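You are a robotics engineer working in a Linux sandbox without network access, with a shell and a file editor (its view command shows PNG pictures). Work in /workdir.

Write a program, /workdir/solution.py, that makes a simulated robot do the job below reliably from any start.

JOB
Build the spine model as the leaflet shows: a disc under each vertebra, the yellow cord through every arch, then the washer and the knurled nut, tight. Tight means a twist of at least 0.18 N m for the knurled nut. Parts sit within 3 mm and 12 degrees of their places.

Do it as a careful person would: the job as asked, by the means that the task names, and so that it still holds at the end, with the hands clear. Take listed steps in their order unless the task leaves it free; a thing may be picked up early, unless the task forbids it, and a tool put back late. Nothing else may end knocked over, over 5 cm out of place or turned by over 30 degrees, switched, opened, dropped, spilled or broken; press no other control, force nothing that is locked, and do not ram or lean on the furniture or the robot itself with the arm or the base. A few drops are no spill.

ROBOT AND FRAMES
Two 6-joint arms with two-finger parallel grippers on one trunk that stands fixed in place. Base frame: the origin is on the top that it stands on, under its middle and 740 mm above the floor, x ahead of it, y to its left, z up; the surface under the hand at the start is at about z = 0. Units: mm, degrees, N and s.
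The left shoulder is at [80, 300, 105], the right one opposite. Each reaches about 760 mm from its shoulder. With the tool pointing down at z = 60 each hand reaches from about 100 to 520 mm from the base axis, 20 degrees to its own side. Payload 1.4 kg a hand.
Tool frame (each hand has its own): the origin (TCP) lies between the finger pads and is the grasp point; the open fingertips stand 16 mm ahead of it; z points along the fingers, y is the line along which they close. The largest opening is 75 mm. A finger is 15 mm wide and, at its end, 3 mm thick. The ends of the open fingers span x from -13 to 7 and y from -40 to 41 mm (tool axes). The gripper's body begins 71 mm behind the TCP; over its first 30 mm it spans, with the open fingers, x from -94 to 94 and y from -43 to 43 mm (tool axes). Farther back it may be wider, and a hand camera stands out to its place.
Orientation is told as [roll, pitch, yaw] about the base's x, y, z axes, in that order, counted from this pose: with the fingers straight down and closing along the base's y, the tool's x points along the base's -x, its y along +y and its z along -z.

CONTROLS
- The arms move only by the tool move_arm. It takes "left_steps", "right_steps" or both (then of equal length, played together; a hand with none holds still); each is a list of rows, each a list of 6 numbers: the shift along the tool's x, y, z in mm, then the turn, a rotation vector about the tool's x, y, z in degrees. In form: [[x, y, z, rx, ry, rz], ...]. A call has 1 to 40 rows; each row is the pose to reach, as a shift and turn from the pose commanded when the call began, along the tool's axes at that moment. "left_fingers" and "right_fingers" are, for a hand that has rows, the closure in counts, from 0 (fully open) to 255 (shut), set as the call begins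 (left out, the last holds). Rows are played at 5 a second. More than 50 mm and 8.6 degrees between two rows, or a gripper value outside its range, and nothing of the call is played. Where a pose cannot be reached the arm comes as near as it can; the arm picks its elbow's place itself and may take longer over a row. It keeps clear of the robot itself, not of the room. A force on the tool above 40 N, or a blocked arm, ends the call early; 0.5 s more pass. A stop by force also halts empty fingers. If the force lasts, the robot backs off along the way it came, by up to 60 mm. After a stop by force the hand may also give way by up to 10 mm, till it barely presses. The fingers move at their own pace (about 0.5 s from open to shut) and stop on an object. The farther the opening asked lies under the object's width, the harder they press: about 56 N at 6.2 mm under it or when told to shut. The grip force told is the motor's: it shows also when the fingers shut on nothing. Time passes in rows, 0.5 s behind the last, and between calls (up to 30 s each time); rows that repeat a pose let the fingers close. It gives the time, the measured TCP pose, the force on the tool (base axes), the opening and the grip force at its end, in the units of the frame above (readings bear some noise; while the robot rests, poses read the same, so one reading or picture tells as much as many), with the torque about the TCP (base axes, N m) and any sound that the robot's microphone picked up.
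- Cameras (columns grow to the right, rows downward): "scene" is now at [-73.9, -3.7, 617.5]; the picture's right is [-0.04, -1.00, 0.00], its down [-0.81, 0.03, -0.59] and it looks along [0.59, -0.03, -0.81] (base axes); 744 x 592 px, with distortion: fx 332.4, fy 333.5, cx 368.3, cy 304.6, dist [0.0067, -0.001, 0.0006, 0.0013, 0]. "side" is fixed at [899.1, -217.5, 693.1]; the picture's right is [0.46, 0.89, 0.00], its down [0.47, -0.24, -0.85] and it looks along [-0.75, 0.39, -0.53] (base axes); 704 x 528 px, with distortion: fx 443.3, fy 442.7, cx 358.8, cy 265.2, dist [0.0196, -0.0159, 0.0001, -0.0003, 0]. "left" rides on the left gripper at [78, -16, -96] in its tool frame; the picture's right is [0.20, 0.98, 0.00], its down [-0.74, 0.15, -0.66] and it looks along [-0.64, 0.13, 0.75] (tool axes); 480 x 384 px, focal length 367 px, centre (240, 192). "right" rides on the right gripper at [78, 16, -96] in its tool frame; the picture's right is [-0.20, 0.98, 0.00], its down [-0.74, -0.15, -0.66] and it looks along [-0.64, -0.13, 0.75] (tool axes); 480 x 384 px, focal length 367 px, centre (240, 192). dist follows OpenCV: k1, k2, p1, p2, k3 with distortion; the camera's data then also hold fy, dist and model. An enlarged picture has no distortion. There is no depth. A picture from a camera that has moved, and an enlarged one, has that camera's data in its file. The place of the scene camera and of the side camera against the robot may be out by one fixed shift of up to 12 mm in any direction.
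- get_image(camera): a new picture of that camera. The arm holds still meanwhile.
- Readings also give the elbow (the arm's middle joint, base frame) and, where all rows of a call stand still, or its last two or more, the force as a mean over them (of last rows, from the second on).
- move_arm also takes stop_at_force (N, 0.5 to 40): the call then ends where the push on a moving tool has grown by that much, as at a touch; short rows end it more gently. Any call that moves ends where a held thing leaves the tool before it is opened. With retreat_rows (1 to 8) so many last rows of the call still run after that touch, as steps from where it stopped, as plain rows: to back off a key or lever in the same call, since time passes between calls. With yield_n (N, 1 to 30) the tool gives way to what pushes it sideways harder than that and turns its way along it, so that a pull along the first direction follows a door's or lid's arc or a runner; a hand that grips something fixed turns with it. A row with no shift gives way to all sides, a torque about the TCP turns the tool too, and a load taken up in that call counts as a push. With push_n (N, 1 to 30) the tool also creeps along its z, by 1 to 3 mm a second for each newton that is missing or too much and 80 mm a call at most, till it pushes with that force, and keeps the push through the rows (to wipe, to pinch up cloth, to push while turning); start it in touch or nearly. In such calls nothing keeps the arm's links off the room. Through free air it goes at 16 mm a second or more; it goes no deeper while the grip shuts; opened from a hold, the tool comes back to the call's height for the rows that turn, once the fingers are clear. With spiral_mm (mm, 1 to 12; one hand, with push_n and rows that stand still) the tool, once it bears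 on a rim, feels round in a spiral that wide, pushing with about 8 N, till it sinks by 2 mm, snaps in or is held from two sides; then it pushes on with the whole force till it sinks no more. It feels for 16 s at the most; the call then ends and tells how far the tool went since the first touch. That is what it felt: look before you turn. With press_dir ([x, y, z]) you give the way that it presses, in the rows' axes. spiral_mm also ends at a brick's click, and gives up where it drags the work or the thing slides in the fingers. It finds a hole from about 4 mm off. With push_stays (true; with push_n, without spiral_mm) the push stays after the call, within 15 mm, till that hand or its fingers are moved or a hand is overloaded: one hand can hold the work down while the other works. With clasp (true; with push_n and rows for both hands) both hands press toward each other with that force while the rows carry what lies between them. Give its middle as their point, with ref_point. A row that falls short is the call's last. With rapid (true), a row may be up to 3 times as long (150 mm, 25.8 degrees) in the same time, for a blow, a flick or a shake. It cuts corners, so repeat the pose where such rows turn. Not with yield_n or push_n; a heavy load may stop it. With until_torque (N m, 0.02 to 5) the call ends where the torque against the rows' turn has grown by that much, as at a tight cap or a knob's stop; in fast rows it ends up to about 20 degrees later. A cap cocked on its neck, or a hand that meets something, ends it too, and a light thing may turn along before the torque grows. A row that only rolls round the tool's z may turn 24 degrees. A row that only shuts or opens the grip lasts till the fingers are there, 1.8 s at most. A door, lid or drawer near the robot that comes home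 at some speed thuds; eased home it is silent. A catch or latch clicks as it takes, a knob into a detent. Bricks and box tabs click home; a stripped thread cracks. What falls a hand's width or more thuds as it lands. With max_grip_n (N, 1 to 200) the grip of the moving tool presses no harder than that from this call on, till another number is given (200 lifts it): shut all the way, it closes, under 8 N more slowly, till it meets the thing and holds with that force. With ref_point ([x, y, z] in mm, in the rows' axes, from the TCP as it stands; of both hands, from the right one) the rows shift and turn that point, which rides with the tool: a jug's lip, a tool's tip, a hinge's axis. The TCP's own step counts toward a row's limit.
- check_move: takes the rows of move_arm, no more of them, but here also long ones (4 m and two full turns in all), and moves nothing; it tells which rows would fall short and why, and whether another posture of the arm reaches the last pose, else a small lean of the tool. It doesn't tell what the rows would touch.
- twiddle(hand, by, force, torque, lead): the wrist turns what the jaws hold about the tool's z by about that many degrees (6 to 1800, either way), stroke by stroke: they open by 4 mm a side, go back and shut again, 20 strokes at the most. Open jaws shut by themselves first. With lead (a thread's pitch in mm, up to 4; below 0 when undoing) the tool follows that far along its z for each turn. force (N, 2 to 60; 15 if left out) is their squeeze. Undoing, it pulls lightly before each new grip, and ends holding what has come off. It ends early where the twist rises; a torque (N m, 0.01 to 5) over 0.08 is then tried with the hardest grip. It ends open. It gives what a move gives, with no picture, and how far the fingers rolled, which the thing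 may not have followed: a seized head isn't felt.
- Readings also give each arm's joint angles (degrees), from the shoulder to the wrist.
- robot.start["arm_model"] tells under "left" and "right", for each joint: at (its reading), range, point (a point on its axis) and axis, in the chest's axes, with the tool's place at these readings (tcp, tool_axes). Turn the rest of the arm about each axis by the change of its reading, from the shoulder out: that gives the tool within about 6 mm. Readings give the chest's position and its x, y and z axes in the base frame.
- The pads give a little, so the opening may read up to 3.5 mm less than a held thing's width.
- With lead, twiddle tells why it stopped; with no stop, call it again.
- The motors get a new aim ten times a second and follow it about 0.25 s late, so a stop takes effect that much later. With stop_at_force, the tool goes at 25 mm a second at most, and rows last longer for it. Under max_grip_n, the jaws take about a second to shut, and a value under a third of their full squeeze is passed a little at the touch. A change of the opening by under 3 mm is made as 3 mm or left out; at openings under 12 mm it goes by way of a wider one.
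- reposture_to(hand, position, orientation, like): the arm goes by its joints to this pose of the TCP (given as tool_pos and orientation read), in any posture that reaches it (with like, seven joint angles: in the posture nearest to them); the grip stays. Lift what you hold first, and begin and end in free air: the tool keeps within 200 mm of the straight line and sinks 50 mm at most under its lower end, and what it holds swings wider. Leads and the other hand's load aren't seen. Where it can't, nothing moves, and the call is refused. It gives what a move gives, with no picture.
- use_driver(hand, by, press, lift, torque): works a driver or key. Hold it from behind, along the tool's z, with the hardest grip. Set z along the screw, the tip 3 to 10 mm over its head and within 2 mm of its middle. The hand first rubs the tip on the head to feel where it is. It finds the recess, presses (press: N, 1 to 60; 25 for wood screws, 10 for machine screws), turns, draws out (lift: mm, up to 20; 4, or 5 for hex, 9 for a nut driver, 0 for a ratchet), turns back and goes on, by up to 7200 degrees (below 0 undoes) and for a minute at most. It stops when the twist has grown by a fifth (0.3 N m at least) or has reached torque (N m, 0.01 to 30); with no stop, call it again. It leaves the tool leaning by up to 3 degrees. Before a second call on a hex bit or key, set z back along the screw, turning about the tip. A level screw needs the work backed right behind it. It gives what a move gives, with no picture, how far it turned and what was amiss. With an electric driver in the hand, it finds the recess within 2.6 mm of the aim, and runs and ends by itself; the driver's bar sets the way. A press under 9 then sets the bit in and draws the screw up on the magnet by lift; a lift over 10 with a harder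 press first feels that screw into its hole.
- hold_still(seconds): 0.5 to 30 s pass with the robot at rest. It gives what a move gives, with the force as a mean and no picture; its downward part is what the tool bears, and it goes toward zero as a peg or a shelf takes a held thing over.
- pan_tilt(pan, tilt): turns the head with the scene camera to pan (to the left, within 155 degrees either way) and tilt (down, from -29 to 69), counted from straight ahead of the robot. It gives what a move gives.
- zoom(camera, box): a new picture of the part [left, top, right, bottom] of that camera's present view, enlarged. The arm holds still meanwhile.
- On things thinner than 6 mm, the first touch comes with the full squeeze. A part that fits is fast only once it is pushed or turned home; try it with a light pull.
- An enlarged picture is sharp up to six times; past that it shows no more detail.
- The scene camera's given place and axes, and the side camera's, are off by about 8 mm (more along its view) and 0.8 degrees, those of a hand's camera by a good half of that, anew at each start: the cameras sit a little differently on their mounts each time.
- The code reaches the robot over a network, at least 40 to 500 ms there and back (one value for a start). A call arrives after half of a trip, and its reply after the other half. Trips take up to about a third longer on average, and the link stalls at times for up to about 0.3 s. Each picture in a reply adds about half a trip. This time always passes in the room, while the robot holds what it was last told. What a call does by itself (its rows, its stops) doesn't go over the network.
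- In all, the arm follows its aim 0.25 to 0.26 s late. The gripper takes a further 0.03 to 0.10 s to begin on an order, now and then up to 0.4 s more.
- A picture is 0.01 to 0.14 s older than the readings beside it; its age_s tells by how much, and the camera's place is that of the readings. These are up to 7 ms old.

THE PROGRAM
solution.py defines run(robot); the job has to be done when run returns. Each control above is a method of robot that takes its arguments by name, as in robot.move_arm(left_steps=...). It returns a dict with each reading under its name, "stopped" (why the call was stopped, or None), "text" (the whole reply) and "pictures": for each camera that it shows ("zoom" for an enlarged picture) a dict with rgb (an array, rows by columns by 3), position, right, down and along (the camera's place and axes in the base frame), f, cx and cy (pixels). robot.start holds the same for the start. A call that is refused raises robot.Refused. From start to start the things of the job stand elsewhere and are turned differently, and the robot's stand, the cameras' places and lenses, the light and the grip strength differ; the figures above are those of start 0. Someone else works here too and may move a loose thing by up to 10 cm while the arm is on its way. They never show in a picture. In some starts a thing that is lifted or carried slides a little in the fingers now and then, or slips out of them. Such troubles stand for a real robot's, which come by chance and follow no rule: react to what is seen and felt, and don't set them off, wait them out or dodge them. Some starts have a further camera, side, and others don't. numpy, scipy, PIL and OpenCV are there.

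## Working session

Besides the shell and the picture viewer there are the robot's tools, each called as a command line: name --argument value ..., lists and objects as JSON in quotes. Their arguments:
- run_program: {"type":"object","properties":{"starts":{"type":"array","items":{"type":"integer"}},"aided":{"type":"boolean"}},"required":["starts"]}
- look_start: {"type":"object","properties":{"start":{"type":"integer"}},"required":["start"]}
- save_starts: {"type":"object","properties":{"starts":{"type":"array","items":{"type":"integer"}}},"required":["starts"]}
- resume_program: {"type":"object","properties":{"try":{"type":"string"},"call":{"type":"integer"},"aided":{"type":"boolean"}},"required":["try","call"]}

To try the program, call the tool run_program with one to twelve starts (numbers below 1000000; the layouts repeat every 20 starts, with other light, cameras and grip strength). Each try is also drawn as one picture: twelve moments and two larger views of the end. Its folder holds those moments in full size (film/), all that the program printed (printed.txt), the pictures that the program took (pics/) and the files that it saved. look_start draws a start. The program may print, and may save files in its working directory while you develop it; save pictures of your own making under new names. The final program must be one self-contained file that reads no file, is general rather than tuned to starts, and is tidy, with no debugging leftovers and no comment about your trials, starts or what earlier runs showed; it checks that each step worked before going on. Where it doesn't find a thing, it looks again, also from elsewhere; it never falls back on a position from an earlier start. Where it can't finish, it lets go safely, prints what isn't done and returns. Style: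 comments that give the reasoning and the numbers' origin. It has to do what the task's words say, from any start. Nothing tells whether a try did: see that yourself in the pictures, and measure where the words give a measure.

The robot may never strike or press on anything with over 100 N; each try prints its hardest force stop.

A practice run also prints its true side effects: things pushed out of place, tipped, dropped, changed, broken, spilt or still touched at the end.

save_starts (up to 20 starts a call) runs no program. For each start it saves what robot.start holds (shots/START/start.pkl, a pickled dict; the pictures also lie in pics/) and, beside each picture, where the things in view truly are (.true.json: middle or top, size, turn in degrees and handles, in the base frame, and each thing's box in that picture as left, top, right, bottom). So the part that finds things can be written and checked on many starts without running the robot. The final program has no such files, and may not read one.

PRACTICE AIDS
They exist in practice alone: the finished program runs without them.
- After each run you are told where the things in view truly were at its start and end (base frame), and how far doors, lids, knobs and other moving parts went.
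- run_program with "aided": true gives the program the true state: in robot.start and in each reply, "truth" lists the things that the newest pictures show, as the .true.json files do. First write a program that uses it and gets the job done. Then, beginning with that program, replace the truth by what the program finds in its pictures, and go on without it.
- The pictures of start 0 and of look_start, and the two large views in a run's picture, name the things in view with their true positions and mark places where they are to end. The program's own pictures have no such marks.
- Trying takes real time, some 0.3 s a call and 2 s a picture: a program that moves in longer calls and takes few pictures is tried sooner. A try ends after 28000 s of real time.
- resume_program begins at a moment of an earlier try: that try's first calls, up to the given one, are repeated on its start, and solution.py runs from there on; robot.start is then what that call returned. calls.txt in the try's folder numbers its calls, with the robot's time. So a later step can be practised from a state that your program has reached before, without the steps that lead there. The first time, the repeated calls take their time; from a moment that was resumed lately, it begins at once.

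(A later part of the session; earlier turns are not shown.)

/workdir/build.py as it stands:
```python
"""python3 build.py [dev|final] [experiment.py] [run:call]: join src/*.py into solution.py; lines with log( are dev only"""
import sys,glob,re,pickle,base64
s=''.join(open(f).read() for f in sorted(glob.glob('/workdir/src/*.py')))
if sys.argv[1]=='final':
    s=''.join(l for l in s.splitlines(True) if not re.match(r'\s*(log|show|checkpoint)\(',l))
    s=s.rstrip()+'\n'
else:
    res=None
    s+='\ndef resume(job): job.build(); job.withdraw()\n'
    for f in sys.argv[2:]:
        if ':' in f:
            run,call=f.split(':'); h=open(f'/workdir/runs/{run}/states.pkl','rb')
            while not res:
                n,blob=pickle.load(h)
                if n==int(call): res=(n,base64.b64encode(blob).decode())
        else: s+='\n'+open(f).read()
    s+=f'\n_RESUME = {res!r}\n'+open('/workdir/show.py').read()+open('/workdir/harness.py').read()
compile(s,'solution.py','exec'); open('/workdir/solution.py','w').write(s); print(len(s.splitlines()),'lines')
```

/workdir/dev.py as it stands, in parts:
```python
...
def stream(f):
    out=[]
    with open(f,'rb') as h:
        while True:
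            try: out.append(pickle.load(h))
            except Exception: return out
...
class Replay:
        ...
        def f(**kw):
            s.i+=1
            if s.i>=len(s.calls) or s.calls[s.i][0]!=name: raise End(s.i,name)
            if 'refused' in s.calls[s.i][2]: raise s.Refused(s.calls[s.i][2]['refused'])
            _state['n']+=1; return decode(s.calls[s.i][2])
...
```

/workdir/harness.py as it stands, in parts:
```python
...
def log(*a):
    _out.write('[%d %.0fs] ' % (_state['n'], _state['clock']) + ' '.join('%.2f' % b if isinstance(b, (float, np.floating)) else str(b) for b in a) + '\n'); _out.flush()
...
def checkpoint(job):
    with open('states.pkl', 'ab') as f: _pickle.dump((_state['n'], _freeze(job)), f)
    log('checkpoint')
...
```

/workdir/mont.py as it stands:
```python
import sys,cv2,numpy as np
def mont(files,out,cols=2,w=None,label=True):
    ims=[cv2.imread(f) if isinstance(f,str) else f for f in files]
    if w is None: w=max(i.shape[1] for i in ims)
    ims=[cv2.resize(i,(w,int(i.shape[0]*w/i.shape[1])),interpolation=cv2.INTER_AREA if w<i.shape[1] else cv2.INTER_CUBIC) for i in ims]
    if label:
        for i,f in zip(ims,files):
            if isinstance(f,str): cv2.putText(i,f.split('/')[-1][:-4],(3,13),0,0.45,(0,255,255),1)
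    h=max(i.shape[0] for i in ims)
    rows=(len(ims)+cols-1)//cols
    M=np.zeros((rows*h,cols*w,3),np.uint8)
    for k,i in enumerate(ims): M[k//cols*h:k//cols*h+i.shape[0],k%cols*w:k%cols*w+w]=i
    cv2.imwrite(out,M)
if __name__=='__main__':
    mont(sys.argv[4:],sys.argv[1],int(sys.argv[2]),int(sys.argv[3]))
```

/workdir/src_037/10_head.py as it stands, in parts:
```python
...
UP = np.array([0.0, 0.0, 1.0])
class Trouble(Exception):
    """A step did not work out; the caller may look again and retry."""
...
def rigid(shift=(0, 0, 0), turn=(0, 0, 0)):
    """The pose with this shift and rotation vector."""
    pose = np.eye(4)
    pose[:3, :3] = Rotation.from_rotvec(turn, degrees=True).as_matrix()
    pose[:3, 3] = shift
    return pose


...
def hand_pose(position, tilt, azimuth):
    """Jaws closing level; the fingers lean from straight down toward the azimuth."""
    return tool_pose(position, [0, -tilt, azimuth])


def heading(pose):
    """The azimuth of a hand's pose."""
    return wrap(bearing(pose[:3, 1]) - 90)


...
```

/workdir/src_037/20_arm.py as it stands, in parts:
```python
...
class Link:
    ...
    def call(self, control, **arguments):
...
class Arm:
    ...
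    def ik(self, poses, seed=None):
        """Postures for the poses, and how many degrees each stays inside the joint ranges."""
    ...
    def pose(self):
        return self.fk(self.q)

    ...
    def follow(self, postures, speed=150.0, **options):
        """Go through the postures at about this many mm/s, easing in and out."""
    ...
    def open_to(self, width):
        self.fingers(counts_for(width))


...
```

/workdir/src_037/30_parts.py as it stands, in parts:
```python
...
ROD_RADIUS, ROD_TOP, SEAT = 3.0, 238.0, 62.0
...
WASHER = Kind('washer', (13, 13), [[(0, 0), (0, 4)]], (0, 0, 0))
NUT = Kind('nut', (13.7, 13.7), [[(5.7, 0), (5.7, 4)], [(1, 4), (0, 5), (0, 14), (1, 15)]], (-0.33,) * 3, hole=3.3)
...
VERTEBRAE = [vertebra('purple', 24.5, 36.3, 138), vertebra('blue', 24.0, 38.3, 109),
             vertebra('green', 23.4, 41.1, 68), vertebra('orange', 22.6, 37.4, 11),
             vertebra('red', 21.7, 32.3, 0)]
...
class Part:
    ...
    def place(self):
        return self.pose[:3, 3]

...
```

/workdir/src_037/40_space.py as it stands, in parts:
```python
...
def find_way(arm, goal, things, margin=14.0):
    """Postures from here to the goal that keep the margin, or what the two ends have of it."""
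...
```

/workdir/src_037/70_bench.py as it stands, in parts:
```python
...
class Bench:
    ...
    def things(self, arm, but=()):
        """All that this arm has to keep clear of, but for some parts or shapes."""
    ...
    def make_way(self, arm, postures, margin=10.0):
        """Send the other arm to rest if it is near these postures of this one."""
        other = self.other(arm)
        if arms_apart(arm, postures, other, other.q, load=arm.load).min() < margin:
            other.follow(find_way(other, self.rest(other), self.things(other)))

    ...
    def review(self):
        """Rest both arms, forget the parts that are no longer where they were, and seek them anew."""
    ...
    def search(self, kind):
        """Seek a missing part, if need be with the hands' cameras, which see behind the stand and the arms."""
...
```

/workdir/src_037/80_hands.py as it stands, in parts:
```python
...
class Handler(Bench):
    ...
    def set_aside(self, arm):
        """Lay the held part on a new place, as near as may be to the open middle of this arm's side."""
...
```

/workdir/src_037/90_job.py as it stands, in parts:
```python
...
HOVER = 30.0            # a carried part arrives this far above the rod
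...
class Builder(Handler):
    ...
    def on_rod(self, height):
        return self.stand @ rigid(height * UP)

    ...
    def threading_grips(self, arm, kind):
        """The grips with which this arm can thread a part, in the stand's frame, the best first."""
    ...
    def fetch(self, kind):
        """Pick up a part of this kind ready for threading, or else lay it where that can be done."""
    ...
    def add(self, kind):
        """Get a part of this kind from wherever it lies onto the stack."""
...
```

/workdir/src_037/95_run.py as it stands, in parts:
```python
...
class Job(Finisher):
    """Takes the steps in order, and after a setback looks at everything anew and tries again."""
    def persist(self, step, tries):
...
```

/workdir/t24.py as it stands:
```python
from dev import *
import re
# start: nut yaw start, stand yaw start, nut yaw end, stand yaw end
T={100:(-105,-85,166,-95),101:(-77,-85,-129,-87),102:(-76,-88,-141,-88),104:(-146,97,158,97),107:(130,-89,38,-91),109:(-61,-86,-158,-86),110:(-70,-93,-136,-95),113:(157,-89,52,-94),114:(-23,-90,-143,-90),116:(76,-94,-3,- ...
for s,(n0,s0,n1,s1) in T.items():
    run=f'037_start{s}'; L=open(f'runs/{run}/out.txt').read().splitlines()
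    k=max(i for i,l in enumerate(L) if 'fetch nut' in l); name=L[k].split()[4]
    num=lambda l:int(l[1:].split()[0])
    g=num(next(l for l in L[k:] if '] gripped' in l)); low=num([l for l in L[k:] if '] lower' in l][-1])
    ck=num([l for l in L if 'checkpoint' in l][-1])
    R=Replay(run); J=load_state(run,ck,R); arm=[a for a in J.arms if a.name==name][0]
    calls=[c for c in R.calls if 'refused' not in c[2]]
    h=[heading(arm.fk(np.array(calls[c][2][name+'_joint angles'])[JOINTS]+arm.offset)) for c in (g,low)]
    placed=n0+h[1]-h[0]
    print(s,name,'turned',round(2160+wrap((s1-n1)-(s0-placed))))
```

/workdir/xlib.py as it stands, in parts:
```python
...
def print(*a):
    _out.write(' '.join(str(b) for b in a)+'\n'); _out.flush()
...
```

```bash
cd /workdir && cat > t25.py <<'EOF'
from dev import *
import re,glob
for d in sorted(glob.glob('runs/03[0-9]_*')):
    run=d[5:]
    try: L=open(d+'/out.txt').read().splitlines()
    except Exception: continue
    ks=[i for i,l in enumerate(L) if 'left the tool' in l]
    if not ks: continue
    calls=[c for c in stream(d+'/replay.pkl') if 'refused' not in c[2]]
    num=lambda l:int(l[1:].split()[0])
    for k in ks:
        name=L[k].split()[4]; n=num(L[k])
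        g=[l for l in L[:k] if '] gripped' in l][-1]; f=[l for l in L[:k] if re.search(r'\] (fetch|stage|shift)',l)][-1]
        after=[l for l in L[k:k+12] if '] found' in l][:1]
        print(run,f.split()[2:4],'calls after grip',n-num(g),'dt %.1f'%(calls[n][2]['clock']-calls[num(g)][2]['clock']),'from',np.round(calls[num(g)][2][name+'_tool_pos']),'at',np.round(calls[n][2][name+'_tool_pos']),after[0].split('] ',1)[1][:80] if after else '')
EOF
python3 t25.py; grep -lE "GAVE UP" runs/03[2-7]_*/out.txt | while read f; do echo $f $(grep "GAVE UP" $f); done
```

```text
032_start1 ['fetch', 'disc'] calls after grip 32 dt 61.2 from [272. 102.  26.] at [211. 481. 264.] 
032_start5 ['fetch', 'disc'] calls after grip 39 dt 71.0 from [387. 256.  30.] at [294. 398. 293.] found disc 0.81 [274.08 373.98   0.  ] 0.00 0.00
033_start22 ['fetch', 'washer'] calls after grip 60 dt 93.8 from [461. 178.  35.] at [-70. 235. 556.] 
033_start25 ['fetch', 'washer'] calls after grip 4 dt 10.9 from [408.  79.  33.] at [337.  45. 244.] found washer 0.55 [ 435.84 -314.67    4.27] 0.00 22.00
033_start27 ['fetch', 'green'] calls after grip 2 dt 2.9 from [ 240. -136.   28.] at [ 215. -143.   69.] found green vertebra 0.76 [ 220.88 -143.39   10.  ] 3.00 0.00
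033_start29 ['fetch', 'washer'] calls after grip 44 dt 67.8 from [440.  81.  34.] at [368. -15. 293.] found washer 0.86 [414.45  17.74  10.  ] 0.00 0.00
033_start30 ['fetch', 'washer'] calls after grip 3 dt 7.0 from [383. 170.  20.] at [287.  73. 348.] found washer 0.79 [397.35  98.83  10.  ] 0.00 0.00
035_start65 ['fetch', 'washer'] calls after grip 3 dt 7.5 from [410.  77.  33.] at [268.  48. 343.] found washer 0.90 [226.49 172.31  10.  ] 0.00 0.00
035_start70 ['stage', 'orange'] calls after grip 2 dt 3.4 from [262. 279.  21.] at [262. 283.  71.] found orange vertebra 0.71 [276.93 283.68   0.  ] -93.00 0.00
036_start86 ['fetch', 'washer'] calls after grip 2 dt 2.8 from [470. 206.  26.] at [446. 207.  65.] found washer 0.78 [465.05 212.5   10.  ] 0.00 0.00
036_start88 ['fetch', 'blue'] calls after grip 2 dt 3.6 from [386. 142.  15.] at [365. 151.  56.] found blue vertebra 0.79 [382.18 127.56  10.  ] -3.00 0.00
037_start102 ['fetch', 'washer'] calls after grip 4 dt 11.1 from [462. 175.  38.] at [390.  51. 240.] found washer 0.76 [383.38 108.81  10.  ] 0.00 0.00
037_start107 ['fetch', 'purple'] calls after grip 2 dt 3.0 from [ 402. -207.   26.] at [ 377. -215.   68.] found purple vertebra 0.71 [ 377.96 -209.93   10.  ] 12.00 0.00
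037_start113 ['fetch', 'orange'] calls after grip 4 dt 12.0 from [253. 284.  34.] at [314. 273. 168.] found orange vertebra 0.77 [231.43 363.02   0.  ] -40.50 0.00
037_start114 ['fetch', 'washer'] calls after grip 2 dt 3.1 from [494. 282.   8.] at [478. 273.  29.] found washer 0.82 [513.29 288.51   0.  ] 0.00 0.00
037_start114 ['fetch', 'nut'] calls after grip 3 dt 6.9 from [476.  17.  26.] at [400.  79. 252.] found nut 0.86 [446.64 235.48  10.  ] 0.00 0.00
runs/032_start1/out.txt [447 791s] GAVE UP the disc does not come over the rod
runs/032_start5/out.txt [700 1336s] GAVE UP the rod is not where it was
runs/033_start1/out.txt [795 1270s] GAVE UP the disc does not sit right in the fingers
runs/033_start22/out.txt [601 864s] GAVE UP the nut is not where it was
runs/033_start25/out.txt [699 1227s] GAVE UP the washer is not where it was
runs/033_start30/out.txt [592 932s] GAVE UP the washer does not sit right in the fingers
runs/033_start34/out.txt [868 1542s] GAVE UP the disc does not come to lie within reach
runs/034_start58/out.txt [192 356s] GAVE UP the purple vertebra is not where it was
runs/035_start60/out.txt [372 664s] GAVE UP no hand can get at the disc
runs/035_start62/out.txt [718 1463s] GAVE UP the left arm finds no free way
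runs/035_start64/out.txt [603 1349s] GAVE UP the right arm finds no free way
runs/035_start65/out.txt [525 988s] GAVE UP the right arm stopped: right hand out of reach, approached as far as the arm can
runs/035_start67/out.txt [573 1029s] GAVE UP the left arm finds no free way
runs/035_start69/out.txt [562 1133s] GAVE UP the left arm finds no free way
runs/035_start70/out.txt [761 1449s] GAVE UP the left arm cannot reach along its way
runs/035_start73/out.txt [343 501s] GAVE UP no hand can get at the disc
runs/035_start74/out.txt [399 590s] GAVE UP no hand can get at the washer
runs/035_start76/out.txt [587 1105s] GAVE UP the left arm finds no free way
runs/035_start78/out.txt [617 1087s] GAVE UP the left arm finds no free way
runs/036_start93/out.txt [354 606s] GAVE UP no hand can get at the disc
```

```bash
cd /workdir; for r in runs/036_* runs/037_*; do python3 - $r <<'EOF'
import sys,re
L=open(sys.argv[1]+'/out.txt').read().splitlines(); out=[]
for i,l in enumerate(L):
    if '] fetch' in l:
        nm=l.split()[3][:2]
        for m in L[i+1:]:
            if '] fetch' in m: break
            if 'left the tool' in m: out.append(nm+':OUT'); break
            if '] seen' in m:
                v=re.findall(r'\[([^\]]*)\]',m); z=float(v[1].split()[2]); t=sum(float(x)**2 for x in v[2].split())**.5
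                out.append(f'{nm}{z:+.0f}'+(f'/{t:.0f}' if t>6 else '')); break
print(sys.argv[1][-8:],' '.join(out))
EOF
done
```

```text
_start80 di-2 pu+0 di-2 bl-1 di-0 gr-2 di-2 or-1 di-0 re-4 wa+0 nu+1
_start83 di-2 pu-2 di-2 bl-2 di-2 gr-2 di-1 or-2 di-1 re-2 wa+1 nu-1
_start85 di-0 pu-1 di-1 bl+1 di-0 gr-2 di-2 or-3 di-2 re+1 wa-1 nu+1
_start86 di-2 pu-1 di-0 bl-1 di+0 gr+0 di-2 or-0 di-0 re-1 wa:OUT wa+0 nu-1
_start88 di-2 pu-2 di-0 bl:OUT bl-1 di-2 gr-0 di-1 or-1 di-1 re-1 wa-0 nu+3
_start91 di-0 pu-2 di-0 bl-0 di-1 gr-1 di-1 or-1 di-1 re-1 wa-1 nu+1
_start92 di+0 pu-1 di-1 bl-1 di-1 gr-1 di-2 or-1 di-0 re-2 wa+1 nu+1
_start93 di-1 pu-2 di-1 bl-2 di-2 gr-1 di-2 or-2
_start94 di-2 pu-1 di-1 bl-1 di-1 gr+0 di-1 or-2 di-2 re-2 wa-0/7 nu-0
_start95 di-0 pu-2 di+1 bl-1 di-0 gr+1 di+0 or-1 di-1 re-1 wa+1 nu-0
_start97 di-3 pu+1 di-3 bl-3 di+1 gr+1 di+1 or-3 di-3 re+0 wa-2 nu+3
_start99 di+0 pu-0 di-1 bl-2 di-1 gr+1 di-0 or-2 di+1 re-1 wa-0 nu+1
start100 di-0 pu-3 di-2 bl-2 di-0 gr-2 di-2 or-15 di-1 re-3 wa+1 nu+1
start101 di-2 pu-2 di-1 bl-2 di-0 gr-3 di-1 or-1 di-2 re-1 wa-0 nu+0
start102 di+1 pu+1 di-3 bl-3 di-3 gr-3 di+1 or-2 di-2 re+0 wa:OUT wa-2 nu+2
start104 di-0 pu-1 di-0 bl-1 di-1 gr+0 di-1 or+1 di-0 re+0 wa+0 nu+1
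start107 di-1 pu:OUT pu-1 di-2 bl-2 di-2 gr-1 di-1 or-2 di-0 re-0 wa-2 nu-0
start109 di-0 pu-1 di-2 bl-2 di-2 gr-3 di-0 or-3 di-3 re-2 wa-2 nu-0
start110 di-2 pu-2 di+2 bl+2 di+2 gr+2 di+0 or+0 di-1 re-4 wa+3 nu-1
start113 di-1 pu-2 di-1 bl-1 di-0 gr-1 di-3 or:OUT or-1 di-1 re-1 wa-0 nu-0
start114 di-2 pu-1 di-2 bl-0 di-0 gr-1 di-1 or-1 di-1 re-2 wa:OUT wa-1 nu:OUT nu+0
start116 di-2 pu-1 di-2 bl-1 di-1 gr-1 di+0 or-1 di-1 re-0 wa-2 nu+2
start117 di-2 pu+1 di-3 bl-3 di+0 gr-1 di-0 or-3 di-3 re+1 wa-2 nu+2
start118 di-1 pu-1 di-1 bl-1 di-0 gr-1 di-1 or-1 di-0 re-0 wa-1 nu+1
```

```bash
cd /workdir && grep -m2 "true first" runs/036_start80/out.txt; python3 - <<'EOF'
import json,glob
for f in glob.glob('/workdir/shots/14/pics/*scene*.true.json'):
    for t in json.load(open(f))['things']:
        if 'orange' in t['name'] or 'nut' in t['name']: print(t)
EOF
cat show.py; cat py; sed -n 40,80p dev.py
```

```text
[457 802s] true first ('stand', [294.0, 81.0, 129.0], -85.0, 0) ('d nut', [282.0, 80.0, 244.0], -114.0, 0)
{'name': 'orange vertebra', 'centre': [246.0, 298.0, 17.0], 'size': [85.0, 91.0, 23.0], 'yaw': -54.0, 'tilt': 18, 'foot_top_z': [-14.0, 47.0], 'box': [193, 372, 232, 413]}
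{'name': 'knurled nut', 'centre': [474.0, 12.0, 18.0], 'size': [28.0, 28.0, 15.0], 'yaw': -23.0, 'tilt': 0, 'foot_top_z': [10.0, 25.0], 'box': [362, 297, 374, 308]}

_shown=[]
def show(tag, patch, outline=None, shift=(0, 0), score=0):
    if isinstance(patch, Sighting): patch, outline, shift, score = patch.patch, patch.outline, patch.shift, patch.score
    k = 300 / patch.rgb.shape[0]
    im = patch.rgb[:, :, ::-1].copy(); im[patch.shown == 0, 2] //= 2
    im = cv2.resize(im, (300, 300), interpolation=cv2.INTER_CUBIC if k > 1 else cv2.INTER_AREA)
    if outline is not None:
        for p in (((outline[::(2 if len(outline) > 120 else 1), :2] + shift) * patch.scale + patch.half + .5) * k).astype(int):
            if 0 <= p.min() and p.max() < 300: im[p[1], p[0]] = (0, 255, 255) if im[p[1], p[0]].mean() < 150 else (0, 0, 255)
    cv2.putText(im, '%d %s %.2f (%.1f %.1f)' % (_state['n'], tag, score, *shift), (2, 12), 0, .42, (255, 0, 255), 1)
    with open(_state.get('shown', 'shown.pkl'), 'ab') as f: _pickle.dump((_state['n'], tag, cv2.imencode('.jpg', im, [cv2.IMWRITE_JPEG_QUALITY, 92])[1]), f)

import io as _io, zlib as _zlib
def _freeze(job):
    class P(_pickle.Pickler):
        def persistent_id(s, o):
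            if isinstance(o, type) and globals().get(o.__name__) is o: return ('g', o.__name__)
            if isinstance(o, Kind): return ('k', o.name)
            if o is job.link.robot: return ('r', '')
            if isinstance(o, np.ndarray) and o.size > 20000: return ('n', '')
    f = _io.BytesIO(); P(f).dump(job); return _zlib.compress(f.getvalue())
def _thaw(blob, robot):
    class U(_pickle.Unpickler):
        def persistent_load(s, p):
            return globals()[p[1]] if p[0] == 'g' else next(k for k in ORDER if k.name == p[1]) if p[0] == 'k' else robot if p[0] == 'r' else None
    return U(_io.BytesIO(_zlib.decompress(blob))).load()
#!/bin/bash
# py 'code' : run with dev namespace
cd /workdir; python3 -c "from dev import *
$1"
def fresh():
    if os.path.exists('/tmp/shown.pkl'): os.remove('/tmp/shown.pkl')
def sheet(f='/tmp/shown.pkl',sel=lambda n,t:True,cols=6,w=300,most=30):
    L=[cv2.imdecode(i,1) for n,t,i in stream(f) if sel(n,t)]; print(len(L),'shown'); mont(L[:most],'/tmp/a.png',cols,w)
def true_parts(n):
    out=[]
    for t in truth(n%20):
        k=next((k for k in ORDER if k.name in t['name']),None)
        if k is None: continue
        c=np.array(t['centre'],float)
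        if k in VERTEBRAE: c-=26.5*level(t['yaw']+90)
        out.append((k,c,wrap(t['yaw']+90),t['tilt']))
    return out
def miss(n,part):
    m=(part.place+part.top)/2
    k,c,yaw,tilt=min((t for t in true_parts(n) if t[0] is part.kind),key=lambda t:np.linalg.norm(t[1]-m))
    return m-c,(wrap(part.yaw-yaw) if k in VERTEBRAE else 0),tilt

def load_state(run,call,robot=None):
    blob=dict(stream(f'/workdir/runs/{run}/states.pkl'))[call]
    return _thaw(blob,robot)
def checkpoint(job): pass
def at_call(run,call,src=None):
    """job as it was at a checkpoint, wired to the recorded replies that follow"""
    r=Replay(run); first=r.calls[0][1].get('first',0); r.i=call-first; _state['n']=call
    return load_state(src or run,call,r)
def pics(run,calls,cols=3,w=480):
    C=stream(f'/workdir/runs/{run}/replay.pkl'); first=C[0][1].get('first',0); ims=[]
    for n in calls:
        if not 0<n-first<len(C) or 'refused' in C[n-first][2]: continue
        for p in decode(C[n-first][2])['pictures'].values():
            im=np.ascontiguousarray(p['rgb'][:,:,::-1] if p['down'][2]<0 else p['rgb'][::-1,::-1,::-1]); cv2.putText(im,str(n),(3,15),0,.55,(255,0,255),2); ims.append(im)
    print(len(ims),'pictures'); mont(ims,'/tmp/a.png',cols,w)
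```

```bash
cd /workdir && cat > x_drop.py <<'EOF'
MINUTES = 55
def _truth(job, kind):
    T = job.link.call('get_image', camera='scene').get('truth', []); T = T.get('things', []) if isinstance(T, dict) else T
    return [(t['centre'], t.get('yaw'), t.get('tilt')) for t in T if kind.name in t['name']]
def _get(self, kind):
    for _ in range(4):
        for arm in self.arms:
            if arm.load and arm.load[0] is self.next_up: return arm
            if arm.load: self.set_aside(arm)
        self.fetch(kind)
    raise Trouble('not within reach')
def _build(self):
    rng = np.random.default_rng(int(abs(self.stand[0, 3]) * 1000))
    V = [VERTEBRAE[k] for k in rng.permutation([0, 1, 2, 4])]
    lost = set()
    for count, kind in enumerate([V[0], NUT, WASHER, V[0], NUT, WASHER, V[1], NUT, WASHER, V[1]]):
        if kind in lost: continue
        try:
            arm = self.persist(lambda: _get(self, kind), 3)
        except Trouble as t:
            log('LOST', kind.name, t, _truth(self, kind)); lost.add(kind); continue
        held = arm.load[1]
        if kind not in VERTEBRAE:
            swing = heading(np.linalg.inv(held)) - heading(self.threading_grips(arm, kind)[0])
            arm.load = arm.load[0], held @ rigid(turn=swing * UP)
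        hover = self.on_rod(ROD_TOP + HOVER) @ np.linalg.inv(arm.load[1])
        high = arm.ik(hand_pose(hover[:3, 3] + 35 * UP, 55, heading(hover)))[0]
        try:
            self.make_way(arm, high[None], 45)
            way = find_way(arm, high, self.things(arm))
            arm.follow(way[:max(2, int(len(way) * rng.uniform(0.25, 0.8)))], 120)
        except Trouble as t: log('TROUBLE', t)
        at = arm.pose[:3, 3]
        arm.open_to(arm.width + 10); arm.load = None
        try: self.review()
        except Trouble as t: log('TROUBLE', t)
        T = _truth(self, kind)
        log('DROP', kind.name, at.round(), T, [(p.place.round(), round(p.yaw), round(p.slope)) for p in self.loose if p.kind is kind])
        checkpoint(self)
        if T and T[0][2] > 50 and (kind is not WASHER or T[0][2] < 130): lost.add(kind)
Job.build = _build
EOF
python3 build.py dev x_drop.py
```

```text
2312 lines
```

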